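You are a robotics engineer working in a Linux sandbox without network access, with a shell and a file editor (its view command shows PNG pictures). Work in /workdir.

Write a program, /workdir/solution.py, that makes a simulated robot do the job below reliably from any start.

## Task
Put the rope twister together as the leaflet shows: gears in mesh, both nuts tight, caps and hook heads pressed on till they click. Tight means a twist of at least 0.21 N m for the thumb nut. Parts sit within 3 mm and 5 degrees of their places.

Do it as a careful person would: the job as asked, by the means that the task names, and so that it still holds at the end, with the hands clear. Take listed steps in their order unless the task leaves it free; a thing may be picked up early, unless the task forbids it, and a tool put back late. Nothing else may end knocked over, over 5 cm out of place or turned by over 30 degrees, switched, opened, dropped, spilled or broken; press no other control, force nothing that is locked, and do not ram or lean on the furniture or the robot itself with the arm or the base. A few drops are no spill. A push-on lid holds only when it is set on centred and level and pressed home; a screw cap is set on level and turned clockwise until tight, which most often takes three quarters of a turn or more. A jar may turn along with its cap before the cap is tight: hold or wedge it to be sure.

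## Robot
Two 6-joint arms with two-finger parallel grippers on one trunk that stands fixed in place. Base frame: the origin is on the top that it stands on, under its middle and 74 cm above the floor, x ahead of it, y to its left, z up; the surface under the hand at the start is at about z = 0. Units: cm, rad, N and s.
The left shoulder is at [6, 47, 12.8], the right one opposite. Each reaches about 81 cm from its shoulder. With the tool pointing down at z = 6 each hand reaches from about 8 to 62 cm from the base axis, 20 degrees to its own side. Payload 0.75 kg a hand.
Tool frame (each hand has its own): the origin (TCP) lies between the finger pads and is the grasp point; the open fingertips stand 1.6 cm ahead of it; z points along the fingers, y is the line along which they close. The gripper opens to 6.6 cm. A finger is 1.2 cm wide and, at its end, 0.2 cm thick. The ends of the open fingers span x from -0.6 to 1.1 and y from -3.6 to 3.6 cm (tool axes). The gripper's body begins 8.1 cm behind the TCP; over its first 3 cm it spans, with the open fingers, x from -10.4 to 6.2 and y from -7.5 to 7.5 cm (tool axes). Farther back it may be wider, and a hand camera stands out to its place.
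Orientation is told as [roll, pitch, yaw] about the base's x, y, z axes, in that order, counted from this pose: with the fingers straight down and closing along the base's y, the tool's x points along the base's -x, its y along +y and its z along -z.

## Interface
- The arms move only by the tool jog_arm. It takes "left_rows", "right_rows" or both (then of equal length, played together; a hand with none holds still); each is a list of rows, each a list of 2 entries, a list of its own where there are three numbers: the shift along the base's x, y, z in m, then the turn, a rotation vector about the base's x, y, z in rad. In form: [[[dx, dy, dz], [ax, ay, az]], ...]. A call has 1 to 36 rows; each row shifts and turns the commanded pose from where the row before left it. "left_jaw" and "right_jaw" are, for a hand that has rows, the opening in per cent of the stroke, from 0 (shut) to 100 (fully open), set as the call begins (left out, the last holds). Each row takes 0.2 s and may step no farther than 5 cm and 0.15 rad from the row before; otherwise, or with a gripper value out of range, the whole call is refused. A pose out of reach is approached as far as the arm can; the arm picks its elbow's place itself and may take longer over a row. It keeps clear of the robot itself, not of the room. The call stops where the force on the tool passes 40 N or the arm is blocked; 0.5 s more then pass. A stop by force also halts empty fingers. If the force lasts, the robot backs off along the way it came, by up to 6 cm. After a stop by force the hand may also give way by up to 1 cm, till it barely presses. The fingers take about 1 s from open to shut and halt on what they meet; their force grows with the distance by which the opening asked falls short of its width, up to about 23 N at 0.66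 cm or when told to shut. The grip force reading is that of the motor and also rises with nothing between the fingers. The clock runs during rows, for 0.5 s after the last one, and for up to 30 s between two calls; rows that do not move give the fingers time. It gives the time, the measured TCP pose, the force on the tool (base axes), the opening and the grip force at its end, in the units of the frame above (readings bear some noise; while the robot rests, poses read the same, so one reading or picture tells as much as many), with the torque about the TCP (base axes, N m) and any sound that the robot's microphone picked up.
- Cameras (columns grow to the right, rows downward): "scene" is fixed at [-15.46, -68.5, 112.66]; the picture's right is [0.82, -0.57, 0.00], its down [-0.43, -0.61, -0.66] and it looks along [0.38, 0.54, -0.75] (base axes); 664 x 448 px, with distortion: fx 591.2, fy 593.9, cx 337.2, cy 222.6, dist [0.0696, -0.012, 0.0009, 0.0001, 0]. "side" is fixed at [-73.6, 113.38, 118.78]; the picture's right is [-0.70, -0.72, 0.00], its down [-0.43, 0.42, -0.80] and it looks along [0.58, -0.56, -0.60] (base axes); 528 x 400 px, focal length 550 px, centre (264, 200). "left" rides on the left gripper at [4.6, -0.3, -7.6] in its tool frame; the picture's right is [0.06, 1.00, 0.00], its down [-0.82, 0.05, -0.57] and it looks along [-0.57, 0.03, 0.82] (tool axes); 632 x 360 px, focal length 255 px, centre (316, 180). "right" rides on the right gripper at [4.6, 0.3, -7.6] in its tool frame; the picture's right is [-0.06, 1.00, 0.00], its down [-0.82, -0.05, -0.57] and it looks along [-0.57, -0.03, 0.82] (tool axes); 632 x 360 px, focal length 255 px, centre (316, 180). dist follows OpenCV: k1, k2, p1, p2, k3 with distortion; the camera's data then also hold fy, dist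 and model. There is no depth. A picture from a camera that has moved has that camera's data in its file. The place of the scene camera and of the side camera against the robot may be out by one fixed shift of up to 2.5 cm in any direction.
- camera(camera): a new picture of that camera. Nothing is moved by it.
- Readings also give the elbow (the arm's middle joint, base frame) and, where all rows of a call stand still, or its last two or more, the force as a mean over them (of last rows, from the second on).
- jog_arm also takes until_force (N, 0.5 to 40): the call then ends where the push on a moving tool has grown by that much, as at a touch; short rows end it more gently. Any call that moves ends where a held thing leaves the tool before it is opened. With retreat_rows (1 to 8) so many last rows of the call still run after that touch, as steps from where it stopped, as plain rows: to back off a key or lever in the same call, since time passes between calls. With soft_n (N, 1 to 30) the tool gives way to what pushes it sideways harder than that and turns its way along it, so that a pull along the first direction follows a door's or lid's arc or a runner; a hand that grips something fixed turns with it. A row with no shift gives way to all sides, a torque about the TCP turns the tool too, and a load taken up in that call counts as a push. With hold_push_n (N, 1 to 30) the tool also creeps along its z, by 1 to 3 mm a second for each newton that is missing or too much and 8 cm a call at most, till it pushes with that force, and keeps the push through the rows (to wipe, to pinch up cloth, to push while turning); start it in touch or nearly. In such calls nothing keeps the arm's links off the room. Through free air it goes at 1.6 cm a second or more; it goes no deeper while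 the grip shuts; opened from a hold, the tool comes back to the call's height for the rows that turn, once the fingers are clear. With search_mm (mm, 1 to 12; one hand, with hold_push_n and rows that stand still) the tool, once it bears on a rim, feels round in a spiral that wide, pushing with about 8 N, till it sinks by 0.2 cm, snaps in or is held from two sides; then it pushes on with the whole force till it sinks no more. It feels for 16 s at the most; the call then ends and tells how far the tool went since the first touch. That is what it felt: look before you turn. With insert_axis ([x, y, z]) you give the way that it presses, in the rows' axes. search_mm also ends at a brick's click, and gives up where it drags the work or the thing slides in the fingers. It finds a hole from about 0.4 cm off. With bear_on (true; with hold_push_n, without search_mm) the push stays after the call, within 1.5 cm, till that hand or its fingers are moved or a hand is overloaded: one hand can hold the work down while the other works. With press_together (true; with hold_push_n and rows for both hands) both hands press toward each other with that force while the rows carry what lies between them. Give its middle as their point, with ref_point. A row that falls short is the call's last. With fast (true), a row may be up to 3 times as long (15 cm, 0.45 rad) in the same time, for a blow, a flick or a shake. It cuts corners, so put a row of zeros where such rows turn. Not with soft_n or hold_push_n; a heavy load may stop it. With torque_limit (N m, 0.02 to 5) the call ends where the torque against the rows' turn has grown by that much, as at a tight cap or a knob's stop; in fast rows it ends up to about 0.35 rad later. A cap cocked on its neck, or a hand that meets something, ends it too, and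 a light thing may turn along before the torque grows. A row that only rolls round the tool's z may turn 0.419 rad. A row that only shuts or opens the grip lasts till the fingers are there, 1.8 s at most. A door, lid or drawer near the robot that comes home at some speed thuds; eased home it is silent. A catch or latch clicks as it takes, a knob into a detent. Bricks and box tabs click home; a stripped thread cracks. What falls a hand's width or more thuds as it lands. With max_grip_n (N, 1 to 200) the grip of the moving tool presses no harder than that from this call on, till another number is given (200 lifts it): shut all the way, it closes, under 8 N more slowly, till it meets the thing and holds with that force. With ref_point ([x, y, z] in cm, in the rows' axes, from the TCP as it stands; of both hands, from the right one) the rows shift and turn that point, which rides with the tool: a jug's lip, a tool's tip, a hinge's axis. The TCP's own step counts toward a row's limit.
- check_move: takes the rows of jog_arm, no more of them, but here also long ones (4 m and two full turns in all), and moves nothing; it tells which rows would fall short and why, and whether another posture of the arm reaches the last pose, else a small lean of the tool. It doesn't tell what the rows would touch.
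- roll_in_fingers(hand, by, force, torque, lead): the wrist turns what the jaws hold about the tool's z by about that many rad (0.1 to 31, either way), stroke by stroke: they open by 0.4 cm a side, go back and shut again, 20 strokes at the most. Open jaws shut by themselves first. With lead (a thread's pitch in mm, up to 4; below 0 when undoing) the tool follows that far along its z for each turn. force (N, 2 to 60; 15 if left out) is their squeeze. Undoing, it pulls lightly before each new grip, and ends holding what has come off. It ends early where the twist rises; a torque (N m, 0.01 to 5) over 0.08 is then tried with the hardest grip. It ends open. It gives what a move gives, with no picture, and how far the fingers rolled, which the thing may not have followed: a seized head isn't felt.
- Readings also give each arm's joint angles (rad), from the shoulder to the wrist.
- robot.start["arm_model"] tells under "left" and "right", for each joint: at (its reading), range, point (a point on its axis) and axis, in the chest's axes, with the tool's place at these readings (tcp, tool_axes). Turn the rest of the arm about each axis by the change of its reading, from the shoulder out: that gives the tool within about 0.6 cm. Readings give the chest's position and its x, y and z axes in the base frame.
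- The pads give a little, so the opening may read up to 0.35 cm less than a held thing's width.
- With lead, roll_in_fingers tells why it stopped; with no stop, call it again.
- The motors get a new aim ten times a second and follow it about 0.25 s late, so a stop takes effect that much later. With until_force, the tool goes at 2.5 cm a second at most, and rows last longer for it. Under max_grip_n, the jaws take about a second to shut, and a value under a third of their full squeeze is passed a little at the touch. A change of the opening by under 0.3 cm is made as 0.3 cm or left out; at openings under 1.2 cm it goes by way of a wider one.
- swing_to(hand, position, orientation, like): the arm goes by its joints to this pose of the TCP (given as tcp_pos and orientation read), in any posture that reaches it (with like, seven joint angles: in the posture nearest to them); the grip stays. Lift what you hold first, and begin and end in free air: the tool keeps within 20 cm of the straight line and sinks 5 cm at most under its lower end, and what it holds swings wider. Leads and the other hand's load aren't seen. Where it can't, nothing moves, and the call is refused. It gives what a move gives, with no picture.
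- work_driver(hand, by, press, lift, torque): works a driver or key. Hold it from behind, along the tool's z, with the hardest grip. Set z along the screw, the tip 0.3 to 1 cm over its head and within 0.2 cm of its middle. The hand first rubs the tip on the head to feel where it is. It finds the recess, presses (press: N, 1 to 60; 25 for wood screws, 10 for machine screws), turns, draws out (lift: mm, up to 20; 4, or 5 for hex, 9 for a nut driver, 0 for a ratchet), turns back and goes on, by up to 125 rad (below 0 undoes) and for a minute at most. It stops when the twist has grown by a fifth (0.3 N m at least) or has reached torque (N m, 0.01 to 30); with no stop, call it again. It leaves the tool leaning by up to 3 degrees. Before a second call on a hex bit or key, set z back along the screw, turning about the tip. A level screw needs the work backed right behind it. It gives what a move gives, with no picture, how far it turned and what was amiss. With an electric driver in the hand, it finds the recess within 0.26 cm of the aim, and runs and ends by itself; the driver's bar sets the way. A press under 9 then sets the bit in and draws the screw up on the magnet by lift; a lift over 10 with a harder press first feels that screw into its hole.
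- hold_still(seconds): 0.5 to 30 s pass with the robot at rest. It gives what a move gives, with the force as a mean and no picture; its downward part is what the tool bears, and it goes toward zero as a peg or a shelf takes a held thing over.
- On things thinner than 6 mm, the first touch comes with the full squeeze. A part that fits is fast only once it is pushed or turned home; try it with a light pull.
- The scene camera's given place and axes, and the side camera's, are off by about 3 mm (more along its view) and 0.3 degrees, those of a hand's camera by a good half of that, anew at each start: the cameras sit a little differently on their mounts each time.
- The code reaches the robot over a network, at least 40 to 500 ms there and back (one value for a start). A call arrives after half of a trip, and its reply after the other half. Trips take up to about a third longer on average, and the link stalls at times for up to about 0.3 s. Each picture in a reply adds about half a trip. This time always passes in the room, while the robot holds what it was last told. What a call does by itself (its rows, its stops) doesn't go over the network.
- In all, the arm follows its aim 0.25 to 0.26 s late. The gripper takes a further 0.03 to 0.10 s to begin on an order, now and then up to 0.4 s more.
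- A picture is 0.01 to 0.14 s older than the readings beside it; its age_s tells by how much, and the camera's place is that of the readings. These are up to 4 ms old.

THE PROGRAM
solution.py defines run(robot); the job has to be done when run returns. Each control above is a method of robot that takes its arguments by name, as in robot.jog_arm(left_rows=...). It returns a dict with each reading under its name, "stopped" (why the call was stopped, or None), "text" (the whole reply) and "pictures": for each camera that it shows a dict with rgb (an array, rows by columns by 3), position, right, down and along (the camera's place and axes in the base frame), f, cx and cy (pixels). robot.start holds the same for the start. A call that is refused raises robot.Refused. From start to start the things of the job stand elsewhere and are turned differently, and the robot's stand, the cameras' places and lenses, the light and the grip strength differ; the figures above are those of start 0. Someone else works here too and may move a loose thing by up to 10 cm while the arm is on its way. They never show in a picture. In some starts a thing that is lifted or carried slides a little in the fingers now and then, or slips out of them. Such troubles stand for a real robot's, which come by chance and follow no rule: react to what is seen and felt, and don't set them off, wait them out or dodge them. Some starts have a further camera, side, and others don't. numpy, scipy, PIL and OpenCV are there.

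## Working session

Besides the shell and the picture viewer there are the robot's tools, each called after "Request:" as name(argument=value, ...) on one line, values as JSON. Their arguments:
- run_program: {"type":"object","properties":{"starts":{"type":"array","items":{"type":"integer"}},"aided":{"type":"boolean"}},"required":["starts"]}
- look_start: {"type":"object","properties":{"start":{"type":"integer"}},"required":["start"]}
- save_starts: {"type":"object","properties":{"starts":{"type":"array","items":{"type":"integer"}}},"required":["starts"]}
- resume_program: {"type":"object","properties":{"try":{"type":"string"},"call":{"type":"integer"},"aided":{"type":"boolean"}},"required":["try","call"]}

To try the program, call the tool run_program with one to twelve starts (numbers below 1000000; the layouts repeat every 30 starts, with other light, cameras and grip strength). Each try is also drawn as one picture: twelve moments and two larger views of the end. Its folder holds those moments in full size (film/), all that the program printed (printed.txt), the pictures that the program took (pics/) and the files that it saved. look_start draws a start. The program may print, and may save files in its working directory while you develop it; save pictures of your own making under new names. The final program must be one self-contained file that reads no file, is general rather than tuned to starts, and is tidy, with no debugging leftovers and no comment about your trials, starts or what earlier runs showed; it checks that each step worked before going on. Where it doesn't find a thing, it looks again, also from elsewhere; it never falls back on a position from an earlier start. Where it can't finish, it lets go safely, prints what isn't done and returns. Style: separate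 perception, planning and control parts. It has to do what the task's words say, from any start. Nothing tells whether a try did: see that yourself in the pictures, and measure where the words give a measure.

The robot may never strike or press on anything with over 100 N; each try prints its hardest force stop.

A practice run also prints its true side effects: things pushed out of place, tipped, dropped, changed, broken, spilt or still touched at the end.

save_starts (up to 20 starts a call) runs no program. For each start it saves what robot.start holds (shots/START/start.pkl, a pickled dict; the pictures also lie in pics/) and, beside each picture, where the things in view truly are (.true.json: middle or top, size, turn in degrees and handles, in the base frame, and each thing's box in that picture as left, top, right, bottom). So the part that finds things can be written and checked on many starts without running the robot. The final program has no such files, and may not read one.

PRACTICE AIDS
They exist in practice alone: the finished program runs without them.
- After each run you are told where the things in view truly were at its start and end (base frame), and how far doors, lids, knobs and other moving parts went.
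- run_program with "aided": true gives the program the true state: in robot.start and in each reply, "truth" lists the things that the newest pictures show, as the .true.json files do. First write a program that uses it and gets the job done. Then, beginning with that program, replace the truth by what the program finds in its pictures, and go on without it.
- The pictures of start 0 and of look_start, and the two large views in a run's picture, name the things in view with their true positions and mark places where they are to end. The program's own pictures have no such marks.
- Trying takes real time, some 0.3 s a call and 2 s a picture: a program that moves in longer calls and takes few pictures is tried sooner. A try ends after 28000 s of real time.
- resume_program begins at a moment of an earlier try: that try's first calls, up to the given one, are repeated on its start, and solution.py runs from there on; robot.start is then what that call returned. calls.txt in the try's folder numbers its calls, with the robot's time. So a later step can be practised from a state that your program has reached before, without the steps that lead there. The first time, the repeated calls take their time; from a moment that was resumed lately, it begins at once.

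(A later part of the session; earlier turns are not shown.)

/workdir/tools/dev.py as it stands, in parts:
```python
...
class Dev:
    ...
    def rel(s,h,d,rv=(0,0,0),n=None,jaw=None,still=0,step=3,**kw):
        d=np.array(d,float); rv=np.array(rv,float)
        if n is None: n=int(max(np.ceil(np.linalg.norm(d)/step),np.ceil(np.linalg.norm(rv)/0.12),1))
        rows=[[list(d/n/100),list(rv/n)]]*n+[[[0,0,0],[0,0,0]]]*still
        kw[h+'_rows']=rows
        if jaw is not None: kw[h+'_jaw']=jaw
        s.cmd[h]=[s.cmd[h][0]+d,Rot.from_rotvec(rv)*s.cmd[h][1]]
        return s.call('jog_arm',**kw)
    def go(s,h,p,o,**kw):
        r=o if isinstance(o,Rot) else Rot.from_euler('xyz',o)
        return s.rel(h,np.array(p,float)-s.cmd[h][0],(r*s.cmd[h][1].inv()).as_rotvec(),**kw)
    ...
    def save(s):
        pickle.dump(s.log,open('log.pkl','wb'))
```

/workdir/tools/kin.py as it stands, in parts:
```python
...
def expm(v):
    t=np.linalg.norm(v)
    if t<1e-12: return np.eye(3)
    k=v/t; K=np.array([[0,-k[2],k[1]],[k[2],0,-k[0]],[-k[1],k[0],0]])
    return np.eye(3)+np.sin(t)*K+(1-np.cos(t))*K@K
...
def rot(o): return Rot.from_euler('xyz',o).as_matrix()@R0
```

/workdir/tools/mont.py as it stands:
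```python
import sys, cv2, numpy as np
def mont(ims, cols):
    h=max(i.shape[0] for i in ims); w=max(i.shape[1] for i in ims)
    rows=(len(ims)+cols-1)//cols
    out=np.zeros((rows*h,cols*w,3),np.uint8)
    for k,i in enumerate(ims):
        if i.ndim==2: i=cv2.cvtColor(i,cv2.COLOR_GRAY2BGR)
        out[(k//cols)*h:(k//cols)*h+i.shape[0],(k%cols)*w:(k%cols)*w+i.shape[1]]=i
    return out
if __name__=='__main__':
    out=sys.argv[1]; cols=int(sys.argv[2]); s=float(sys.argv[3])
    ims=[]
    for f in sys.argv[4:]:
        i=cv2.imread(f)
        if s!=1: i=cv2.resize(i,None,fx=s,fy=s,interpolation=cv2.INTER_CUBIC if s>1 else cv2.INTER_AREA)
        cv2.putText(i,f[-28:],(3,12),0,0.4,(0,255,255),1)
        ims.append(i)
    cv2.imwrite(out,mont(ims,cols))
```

```bash
cd /workdir; python3 - <<'EOF'
import sys,pickle; sys.path.insert(0,'tools')
from kin import *
np.set_printoptions(precision=2,suppress=True,linewidth=220)
for s in range(30):
    d=pickle.load(open(f'shots/{s}/start.pkl','rb'))
    o=f'{s} '
    for h in ('left','right'):
        p=d['pictures'][h]; R=rot(d[h+'_orientation']); t=np.array(d[h+'_tcp_pos'])
        o+=f"{h[0]} {t.round(0)} {p['rgb'].shape[1]} f{p['f']} {p['cx']},{p['cy']} {'D' if 'dist' in p else ''} {R.T@(p['position']-t)} {R.T@p['along']} "
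    p=d['pictures']['scene']
    o+=f"sh{np.round(d['arm_model']['left']['point'][1],1)} sc{p['position'].round(0)} f{p['f']} {'side' in d['pictures']}"
    if s<12 or s>26: print(o)
EOF
python3 tools/mont.py tmp/m.png 3 1 shots/{1,2,3,4,5,6,7,8,9}/pics/000_left.png
```

```text
0 l [34. 29. 29.] 632 f255.0 316.0,180.0  [ 4.63 -0.24 -7.62] [-0.57  0.03  0.82] r [35. -5. 23.] 632 f255.0 316.0,180.0  [ 4.64  0.29 -7.61] [-0.57 -0.04  0.82] sh[ 6. 47.  0.] sc[-15. -68. 113.] f591.2 True
1 l [29. 30. 32.] 632 f255.0 316.0,180.0  [ 4.67 -0.33 -7.59] [-0.58  0.03  0.82] r [ 40. -47.  20.] 632 f255.0 316.0,180.0  [ 4.68  0.25 -7.63] [-0.58 -0.03  0.82] sh[ 6. 47.  0.] sc[ -4. -54.  96.] f591.2 True
2 l [35. 23. 24.] 632 f255.0 316.0,180.0  [ 4.64 -0.3  -7.57] [-0.57  0.03  0.82] r [28. -6. 28.] 632 f255.0 316.0,180.0  [ 4.65  0.23 -7.61] [-0.57 -0.03  0.82] sh[ 6. 47.  0.] sc[-24. -36.  63.] f587.4 True
3 l [28. 44. 31.] 632 f255.0 316.0,180.0  [ 4.61 -0.35 -7.61] [-0.57  0.03  0.82] r [ 40. -47.  20.] 632 f255.0 316.0,180.0  [ 4.63  0.27 -7.63] [-0.57 -0.03  0.82] sh[ 6. 47.  0.] sc[-44. -50.  79.] f591.2 True
4 l [40. 37. 28.] 632 f255.0 316.0,180.0  [ 4.64 -0.24 -7.58] [-0.58  0.04  0.82] r [ 40. -47.  20.] 632 f255.0 316.0,180.0  [ 4.64  0.3  -7.61] [-0.57 -0.03  0.82] sh[ 6. 47.  0.] sc[ -2. -46.  96.] f559.8 True
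5 l [28. 31. 32.] 632 f255.0 316.0,180.0  [ 4.68 -0.32 -7.56] [-0.57  0.03  0.82] r [ 40. -47.  20.] 632 f255.0 316.0,180.0  [ 4.63  0.26 -7.61] [-0.57 -0.03  0.82] sh[ 6. 47.  0.] sc[-11. -54.  87.] f543.4 True
6 l [29. 37. 32.] 632 f255.0 316.0,180.0  [ 4.59 -0.22 -7.6 ] [-0.57  0.03  0.82] r [ 40. -47.  20.] 632 f255.0 316.0,180.0  [ 4.64  0.29 -7.59] [-0.57 -0.03  0.82] sh[ 6. 47.  0.] sc[-33. -58.  65.] f591.2 True
7 l [30. 36. 33.] 632 f255.0 316.0,180.0  [ 4.68 -0.34 -7.57] [-0.58  0.04  0.82] r [ 40. -47.  20.] 632 f255.0 316.0,180.0  [ 4.64  0.26 -7.61] [-0.57 -0.03  0.82] sh[ 6. 47.  0.] sc[ -3. -60.  87.] f522.0 True
8 l [27. 32. 32.] 632 f255.0 316.0,180.0  [ 4.61 -0.37 -7.58] [-0.57  0.03  0.82] r [ 40. -47.  20.] 632 f255.0 316.0,180.0  [ 4.64  0.27 -7.61] [-0.58 -0.03  0.82] sh[ 6. 47.  0.] sc[-12. -48.  97.] f591.2 True
9 l [31. 28. 33.] 632 f255.0 316.0,180.0  [ 4.67 -0.33 -7.6 ] [-0.57  0.03  0.82] r [ 40. -47.  20.] 632 f255.0 316.0,180.0  [ 4.66  0.24 -7.63] [-0.57 -0.03  0.82] sh[ 6. 47.  0.] sc[-21. -44.  91.] f591.2 True
10 l [25. 34. 37.] 632 f255.0 316.0,180.0  [ 4.62 -0.2  -7.6 ] [-0.57  0.04  0.82] r [ 40. -47.  20.] 632 f255.0 316.0,180.0  [ 4.63  0.29 -7.61] [-0.57 -0.03  0.82] sh[ 6. 47.  0.] sc[-20. -46.  96.] f591.2 True
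11 l [31. 28. 30.] 632 f255.0 316.0,180.0  [ 4.67 -0.22 -7.61] [-0.57  0.03  0.82] r [29. -2. 23.] 632 f255.0 316.0,180.0  [ 4.66  0.28 -7.62] [-0.57 -0.03  0.82] sh[ 6. 47.  0.] sc[-17.  70.  86.] f591.2 True
27 l [29. 38. 27.] 632 f255.0 316.0,180.0  [ 4.62 -0.25 -7.61] [-0.57  0.04  0.82] r [ 40. -47.  20.] 632 f255.0 316.0,180.0  [ 4.61  0.27 -7.64] [-0.57 -0.03  0.82] sh[ 6. 47.  0.] sc[-35.  48.  78.] f521.2 True
28 l [29. 21. 28.] 632 f255.0 316.0,180.0  [ 4.57 -0.33 -7.59] [-0.58  0.03  0.82] r [35. -8. 24.] 632 f255.0 316.0,180.0  [ 4.62  0.27 -7.63] [-0.58 -0.03  0.82] sh[ 6. 47.  0.] sc[-23. -31.  88.] f591.2 True
29 l [30. 47. 29.] 632 f255.0 316.0,180.0  [ 4.59 -0.29 -7.6 ] [-0.57  0.03  0.82] r [ 40. -47.  20.] 632 f255.0 316.0,180.0  [ 4.62  0.27 -7.62] [-0.57 -0.03  0.82] sh[ 6. 47.  0.] sc[ -5. -54.  92.] f560.1 True
```

View /workdir/tmp/m.png

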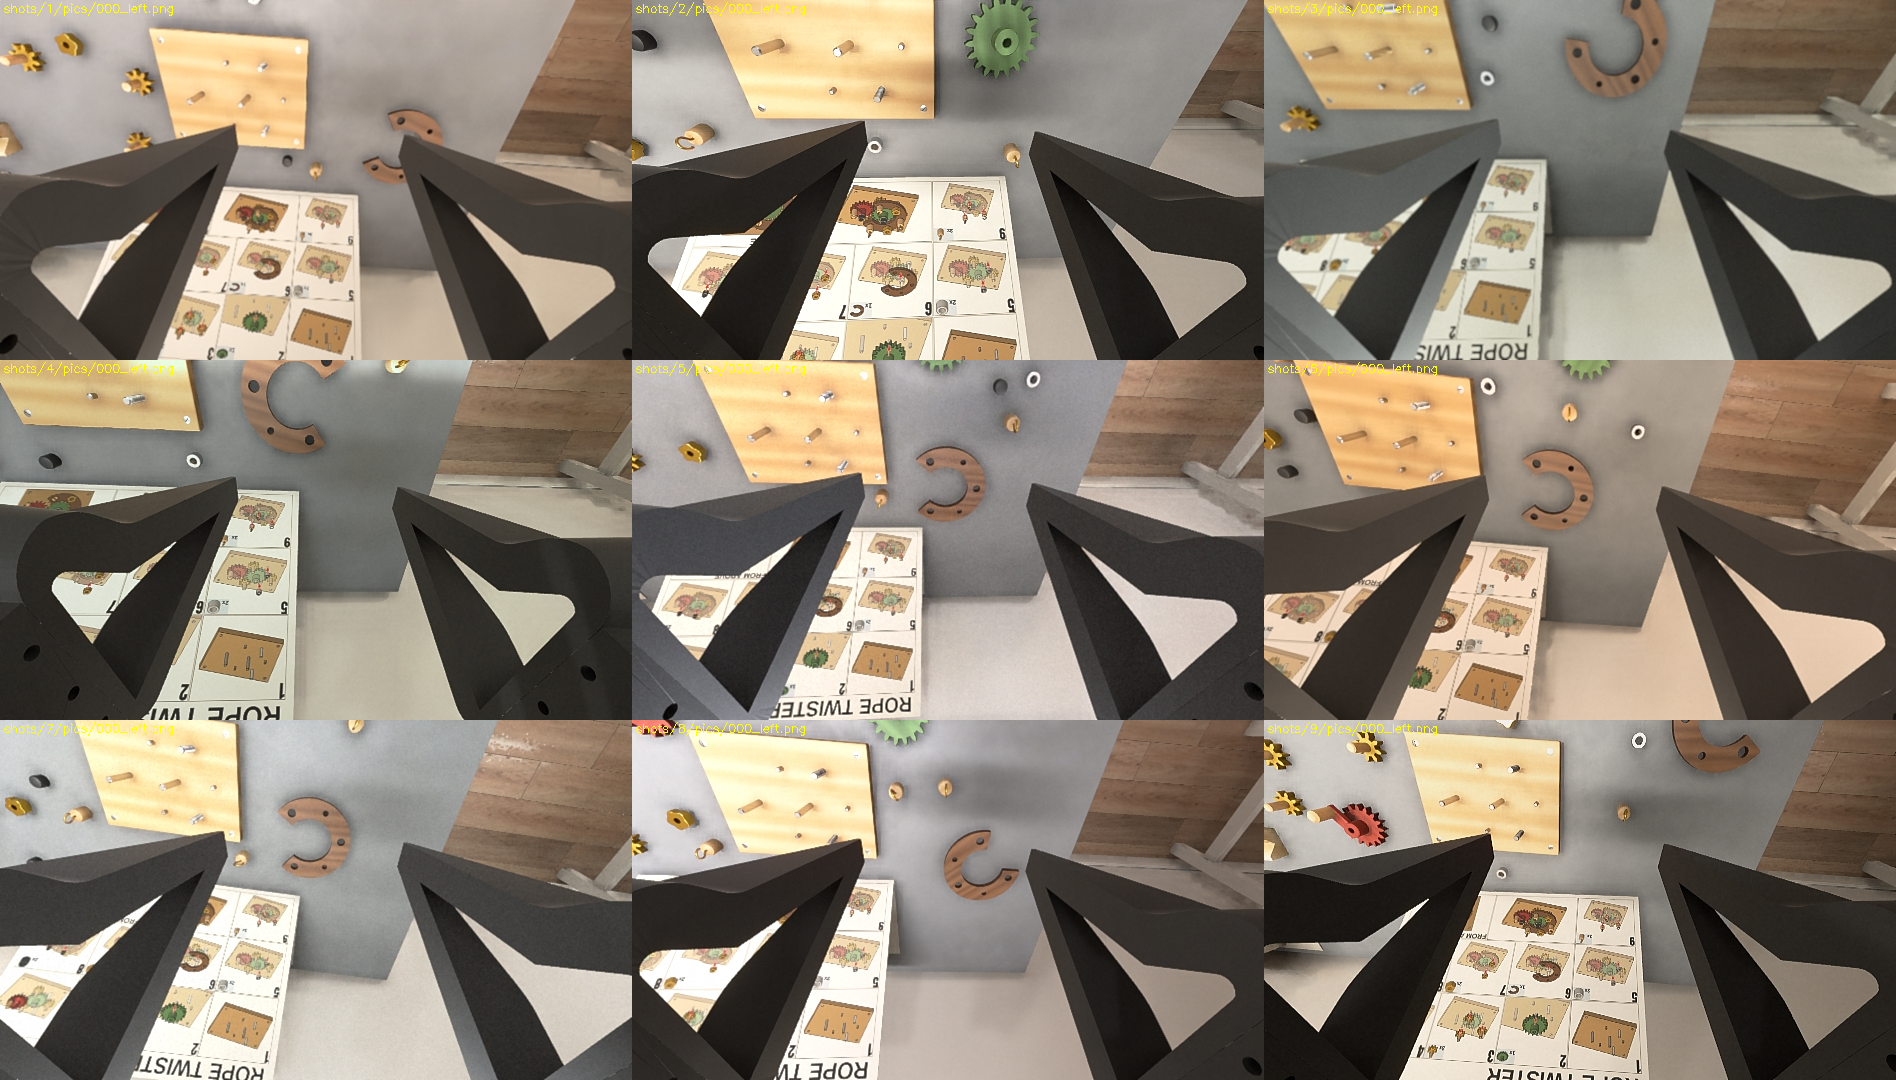

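```bash
cd /workdir
cat > solution.py <<'EOF'
import sys; sys.path.insert(0,'/workdir/tools')
from dev import *
from kin import rot
def run(robot):
    d=Dev(robot); h='left'
    d.go('right',[30,-35,25],[0,0,0])
    def look(h,tgt,dist,o,row=0.25):
        R=rot(o); ray=np.array([-np.sin(row),0,np.cos(row)])
        cam=np.array([4.6,0,-7.6])
        p=np.array(tgt)-R@(cam+ray*dist)
        d.go(h,p,o,still=1); d.cam(h)
    c=[33,14,2]
    for dist in (30,20):
        for o in ([0,0,0],[0,0,-0.8],[0,0,-1.57],[0,0.3,-1.57],[0.4,0,-0.8],[0,0,0.7],[0,0,1.5],[-0.3,0.2,0.3],[0,-0.4,0]):
            look(h,c,dist,o)
    look(h,c,20,[0,0,0])
    for j in (80,60,40,30,20,10,0,100):
        d.rel(h,[0,0,0],n=5,jaw=j); d.cam(h)
    for tgt in ([14.5,14.4,2],[14.9,22.3,0.7],[25.3,30.3,2],[43.3,28.7,1.7],[41.5,44.6,0.5],[21.5,6.9,0.9]):
        look(h,tgt,20,[0,0,-0.5]); d.log.pop()
        look(h,tgt,15,[0,0,-0.5],0.45)
        look(h,tgt,15,[0.4,-0.4,-0.9],0.55)
        look(h,tgt,22,[0,0,-0.5]); d.log.pop()
    d.go(h,[30,35,25],[0,0,0])
    h='right'
    for tgt in ([15.3,-5.4,3.2],[16.9,-16.6,0.8]):
        look(h,tgt,22,[0,0,0.9])
        look(h,tgt,17,[0,0,0.9],0.45)
        look(h,tgt,17,[-0.4,-0.4,1.0],0.55)
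        look(h,tgt,22,[0,0,0.9]); d.log.pop()
    d.save()
EOF
sed -i 's/; d.log.pop()//' solution.py
```

```text
(no output)
```

Request:
run_program(starts=[0])

```text
start 0: the program ran to its end; ended at 141 s after 120 calls; force stops 0; side effects: none; picture: runs/005_start0/film.png
truly, at the start (base frame, cm): centre gear middle [43.3, 28.7, 1.7], turned -22.0 degrees; crank gear middle [15.3, -5.4, 3.2], turned 108.0 degrees; horseshoe plate middle [41.5, 44.6, 0.5], turned 70.0 degrees; small gear middle [14.5, 14.4, 2.0], turned -165.0 degrees; small gear middle [50.2, -22.9, 2.0], turned 91.0 degrees; small gear middle [47.1, -14.8, 2.0], turned -169.0 degrees; plate spacer middle [14.9, 22.3, 0.7], turned 126.0 degrees; plate spacer middle [22.6, 12.3, 0.7], turned -148.0 degrees; hook head middle [27.5, 36.1, 2.1], turned 37.0 degrees; hook head middle [28.6, -4.0, 2.1], turned 110.0 degrees; hook head middle [25.3, 30.3, 2.1], turned -17.0 degrees; thumb nut middle [21.5, 6.9, 0.9], turned -101.0 degrees; axle cap middle [16.9, -16.6, 0.8], turned 61.0 degrees; thumb nut middle [39.8, -10.7, 0.9], turned 122.0 degrees; axle cap middle [42.1, -18.8, 0.8], turned -101.0 degrees; rope twister leaflet middle [61.5, 10.7, 13.3], turned -90.0 degrees
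truly, at the end (base frame, cm): centre gear middle [43.3, 28.7, 1.7], turned -22.0 degrees; crank gear middle [15.3, -5.4, 3.2], turned 108.0 degrees; horseshoe plate middle [41.5, 44.6, 0.5], turned 70.0 degrees; small gear middle [20.6, 16.3, 2.0], turned -132.0 degrees; small gear middle [50.2, -22.9, 2.0], turned 91.0 degrees; small gear middle [47.1, -14.8, 2.0], turned -169.0 degrees; plate spacer middle [14.9, 22.3, 0.7], turned 126.0 degrees; plate spacer middle [22.6, 12.3, 0.7], turned -148.0 degrees; hook head middle [27.5, 36.1, 2.1], turned 37.0 degrees; hook head middle [28.6, -4.0, 2.1], turned 110.0 degrees; hook head middle [25.3, 30.3, 2.1], turned -17.0 degrees; thumb nut middle [21.5, 6.9, 0.9], turned -101.0 degrees; axle cap middle [16.9, -16.6, 0.8], turned 61.0 degrees; thumb nut middle [39.8, -10.7, 0.9], turned 122.0 degrees; axle cap middle [42.1, -18.8, 0.8], turned -101.0 degrees; guide bridge middle [31.5, -30.8, 1.1], turned -90.0 degrees
```

```bash
cd /workdir; python3 - <<'EOF'
import sys,pickle,cv2; sys.path.insert(0,'tools')
from kin import *
from mont import mont
L=pickle.load(open('runs/005_start0/log.pkl','rb'))
P=[list(a['pictures'].values())[0] for n,kw,a,c in L if n=='camera']
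print(len(P), np.mean([a['real'] for n,kw,a,c in L if n=='camera']), [a['stopped'] for n,kw,a,c in L if a['stopped']])
ims=[]
for i,p in enumerate(P):
    im=cv2.resize(p['rgb'][:,:,::-1],None,fx=0.5,fy=0.5,interpolation=cv2.INTER_AREA); cv2.putText(im,str(i),(3,170),0,0.5,(0,255,255),1); ims.append(im)
cv2.imwrite('tmp/m.png',mont(ims[:30],6))
ims=[]
for i in (28,29,32,33,36,37,40,41,44,45,48,49,52,53,56,57):
    im=cv2.resize(P[i]['rgb'][30:260,200:430,::-1],None,fx=2,fy=2,interpolation=cv2.INTER_CUBIC); im=cv2.rotate(im,cv2.ROTATE_180); cv2.putText(im,str(i),(3,20),0,0.5,(0,255,255),1); ims.append(im)
cv2.imwrite('tmp/m2.png',mont(ims,4))
EOF
```

```text
59 0.4951592219077935 []
```

View /workdir/tmp/m.png

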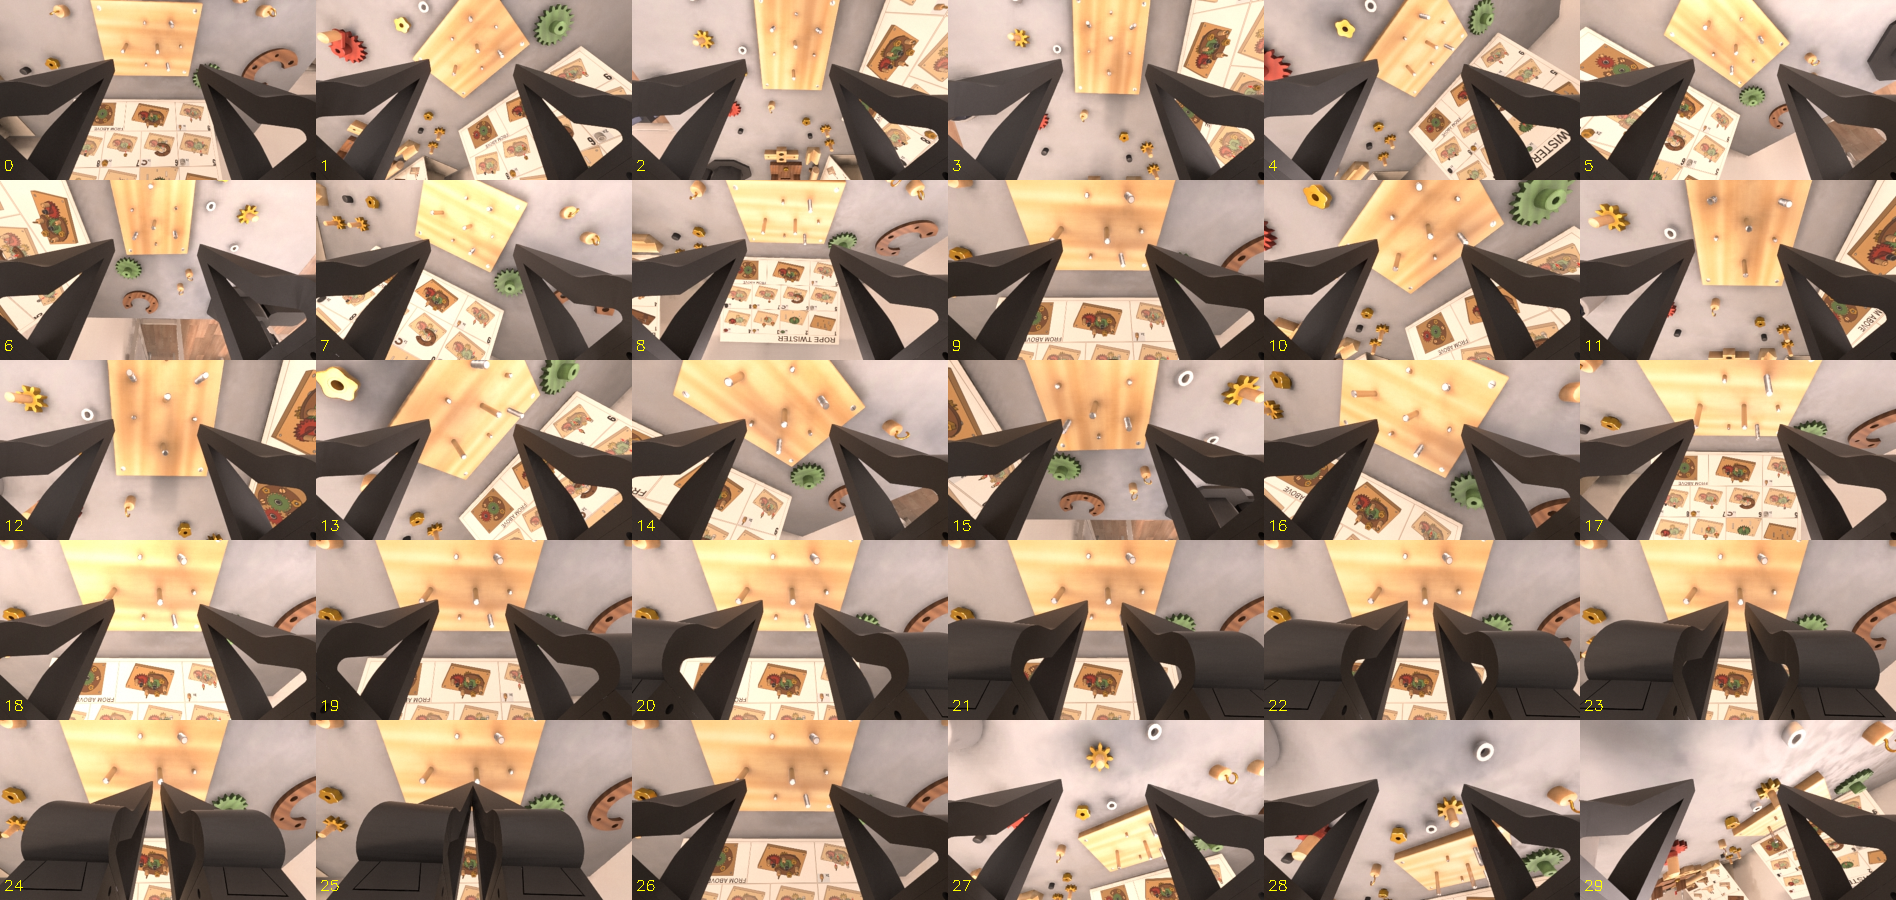

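View /workdir/tmp/m2.png

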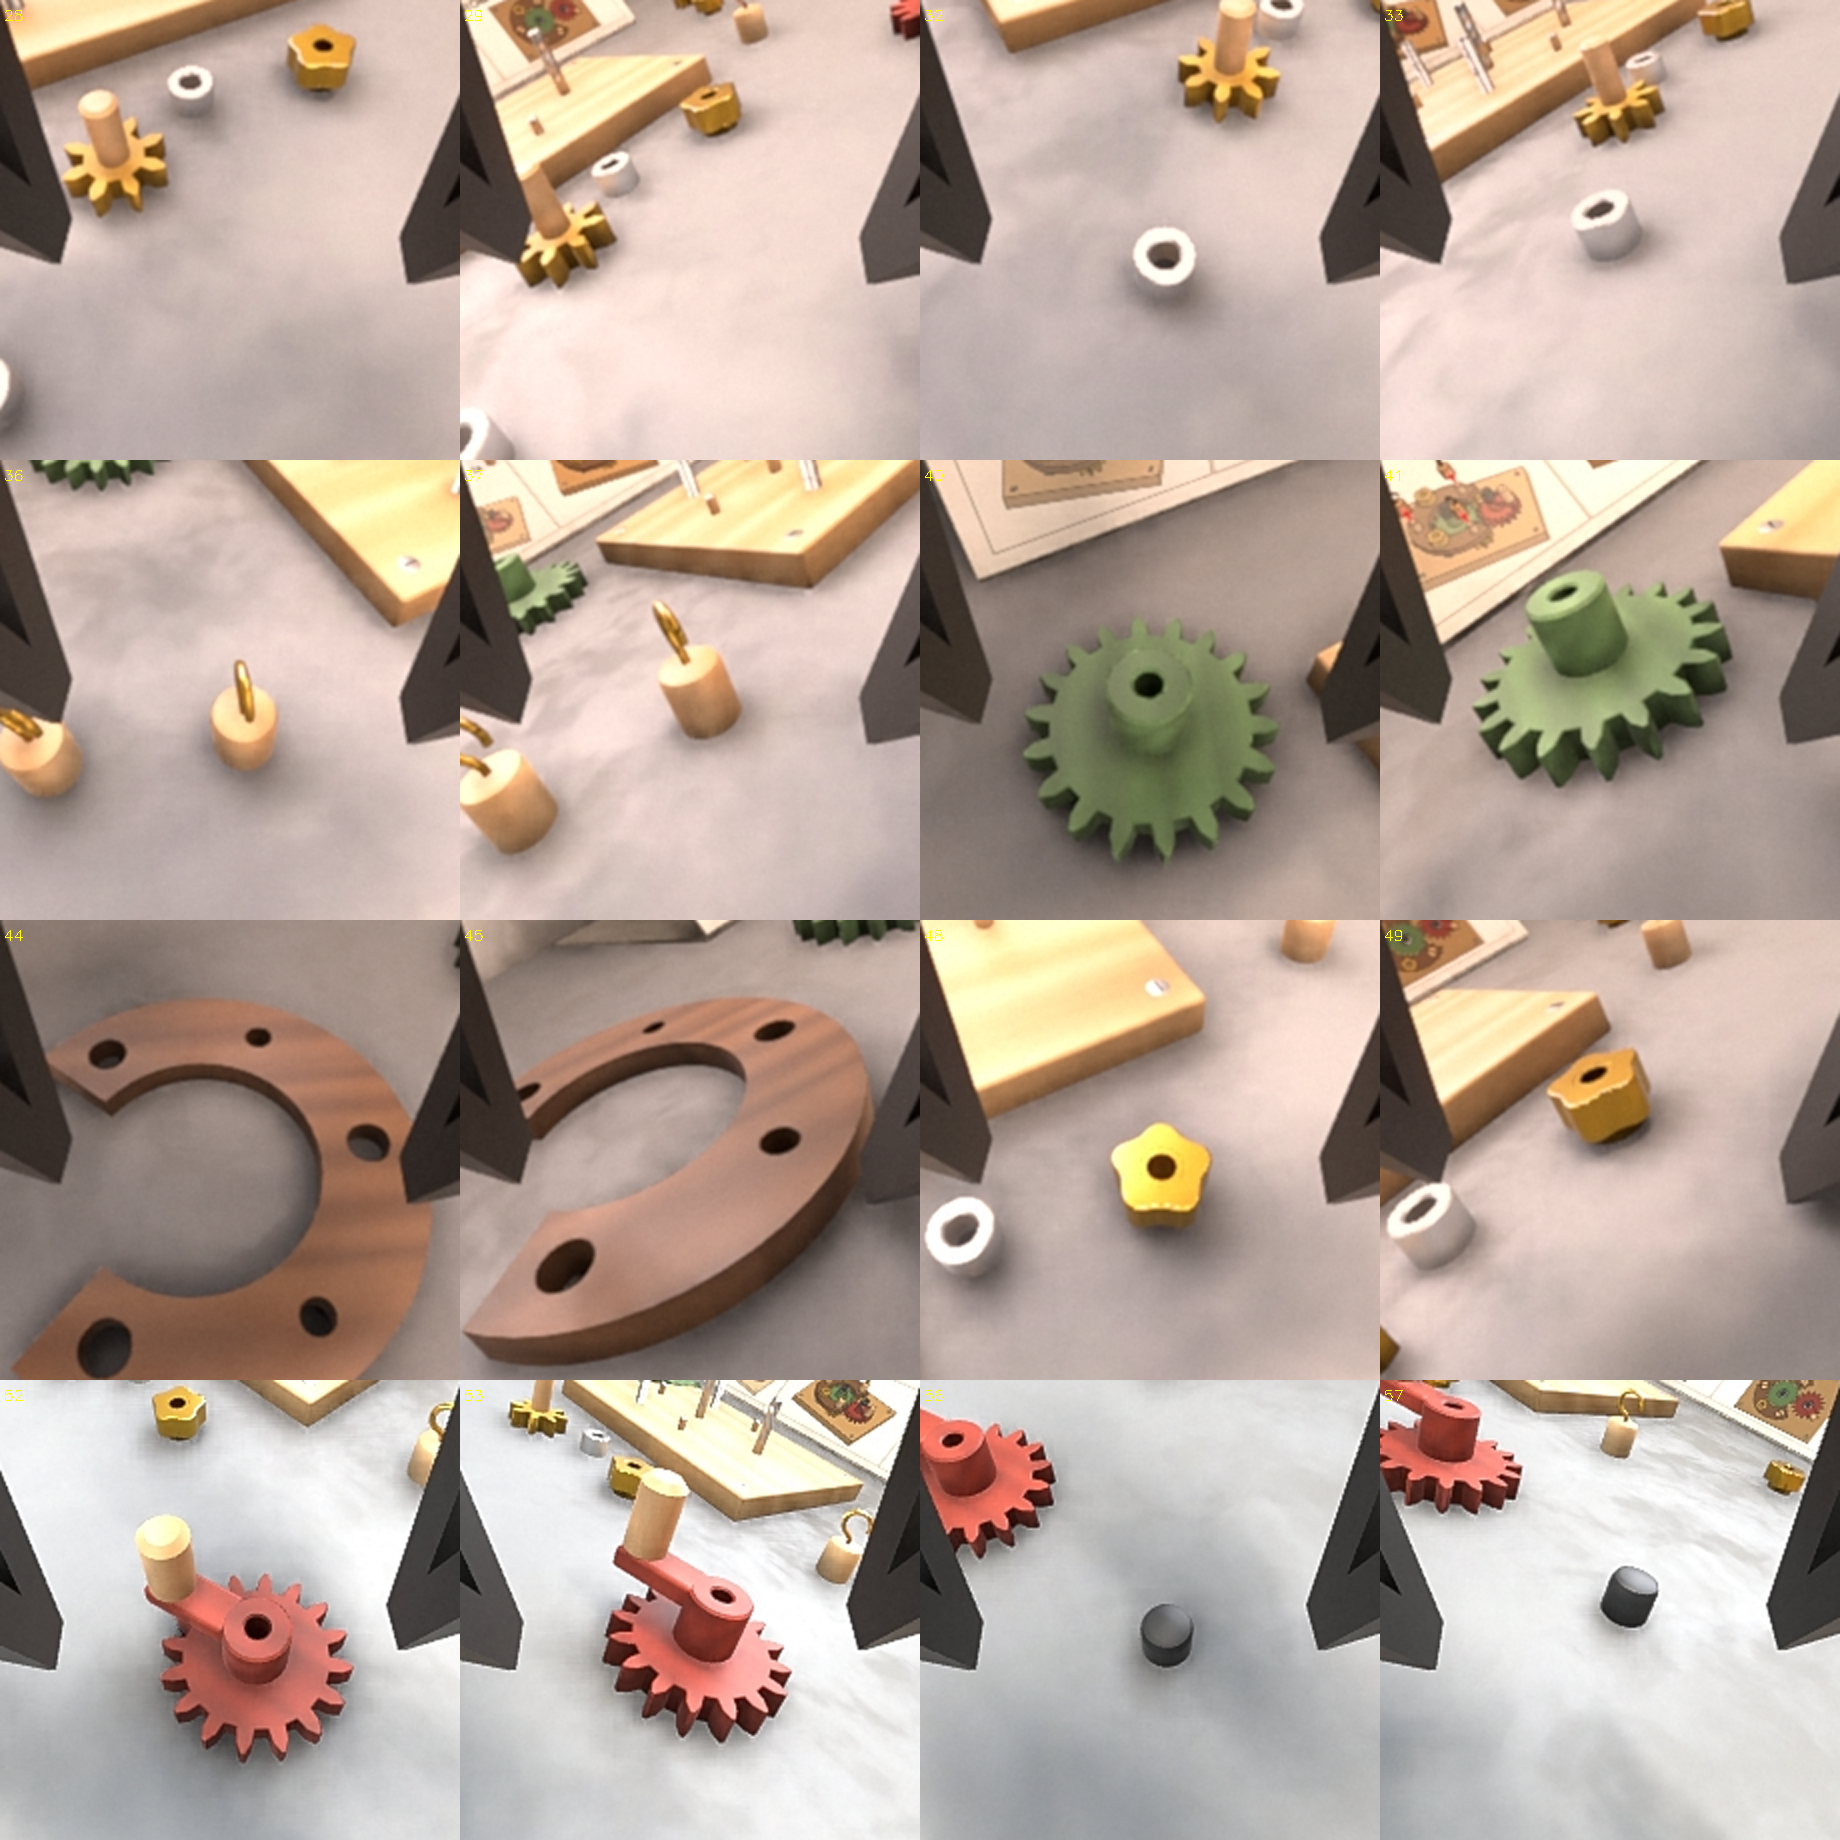

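```bash
cd /workdir
cat > tools/ed.py <<'EOF'
import numpy as np, cv2, pickle
from kin import *
def pose(R,t):
    T=np.eye(4);T[:3,:3]=R;T[:3,3]=t;return T
def inv(T): return pose(T[:3,:3].T,-T[:3,:3].T@T[:3,3])
def tw(v): return pose(expm(np.asarray(v[3:6],float)),v[:3])
def campose(p): return pose(Rot.from_matrix(np.array([p['right'],p['down'],p['along']]).T).as_matrix(),p['position'])
def app(T,X): return X@T[:3,:3].T+T[:3,3]
def proj(T,X,f=255.,c=(315.5,179.5)):
    Y=app(T,X); return Y[:,:2]/Y[:,2:]*f+np.array(c)
def load(run):
    L=pickle.load(open(f'/workdir/runs/{run}/log.pkl','rb')); out=[]; last=L[0][2]
    for n,kw,a,c in L:
        if 'left_tcp_pos' in a: last=a
        if n=='camera':
            h=kw['camera']; p=dict(a['pictures'][h]); p['read']=last; p['hand']=h; p['cmd']=c; out.append(p)
    return L[0][2],out
def line(a,b,step=0.25,m=0.1):
    a=np.array(a,float);b=np.array(b,float);L=np.linalg.norm(b-a);n=max(int(L/step),1)
    t=np.linspace(m/L,1-m/L,n+1)[:,None]; return a+t*(b-a),np.tile((b-a)/L,(n+1,1))
def circ(c,r,n=24):
    a=np.arange(n)*2*np.pi/n
    return np.array(c)+r*np.c_[np.cos(a),np.sin(a),0*a],np.c_[-np.sin(a),np.cos(a),0*a]
def measure(img,p,n,rng,step=0.5):
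    s=np.arange(-rng-1,rng+1+1e-6,step); t=np.c_[-n[:,1],n[:,0]]
    acc=0
    for k in (-0.8,0,0.8):
        q=(p[:,None]+s[None,:,None]*n[:,None]+k*t[:,None]).astype(np.float32)
        acc=acc+cv2.remap(img,q[...,0],q[...,1],cv2.INTER_CUBIC,borderMode=cv2.BORDER_REPLICATE)/3
    g=np.linalg.norm(acc[:,2:]-acc[:,:-2],axis=2)/(2*step); s=s[1:-1]
    pk=(g[:,1:-1]>=g[:,:-2])&(g[:,1:-1]>g[:,2:])
    sc=np.where(pk,g[:,1:-1]*np.exp(-0.5*(s[1:-1]/rng)**2*1.5),0); i=sc.argmax(1)+1; r=np.arange(len(p))
    a,b,c=g[r,i-1],g[r,i],g[r,i+1]
    d=s[i]+step*np.clip(0.5*(a-c)/np.minimum(a-2*b+c,-1e-6),-.5,.5)
    return d,np.where(sc.max(1)>0,b,0)
def prep(rgb): return cv2.GaussianBlur(rgb.astype(np.float32),(0,0),0.6)
def draw(rgb,pts,s=3,col=(0,0,255),im=None):
    if im is None: im=cv2.resize(rgb[:,:,::-1],None,fx=s,fy=s,interpolation=cv2.INTER_CUBIC)
    for q in pts:
        if np.all(np.abs(q)<5000): cv2.circle(im,(int(((q[0]+.5)*s-.5)*16),int(((q[1]+.5)*s-.5)*16)),12,col,-1,cv2.LINE_AA,4)
    return im
EOF
python3 - <<'EOF'
import sys; sys.path.insert(0,'tools')
from ed import *
from mont import mont
np.set_printoptions(precision=2,suppress=True,linewidth=200)
st,P=load('005_start0')
ims=[]
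for i in (1,7):
    p=P[i]; T=campose(p)
    # ortho view at z=1.5
    xs,ys=np.meshgrid(np.arange(48,18,-1/30),np.arange(30,0,-1/30),indexing='ij')
    q=proj(inv(T),np.c_[xs.ravel(),ys.ravel(),np.full(xs.size,1.5)]).astype(np.float32).reshape(*xs.shape,2)
    im=cv2.remap(p['rgb'][:,:,::-1],q[...,0],q[...,1],cv2.INTER_CUBIC)
    ims.append(im)
cv2.imwrite('tmp/m.png',mont(ims,2))
EOF
```

```text
(no output)
```

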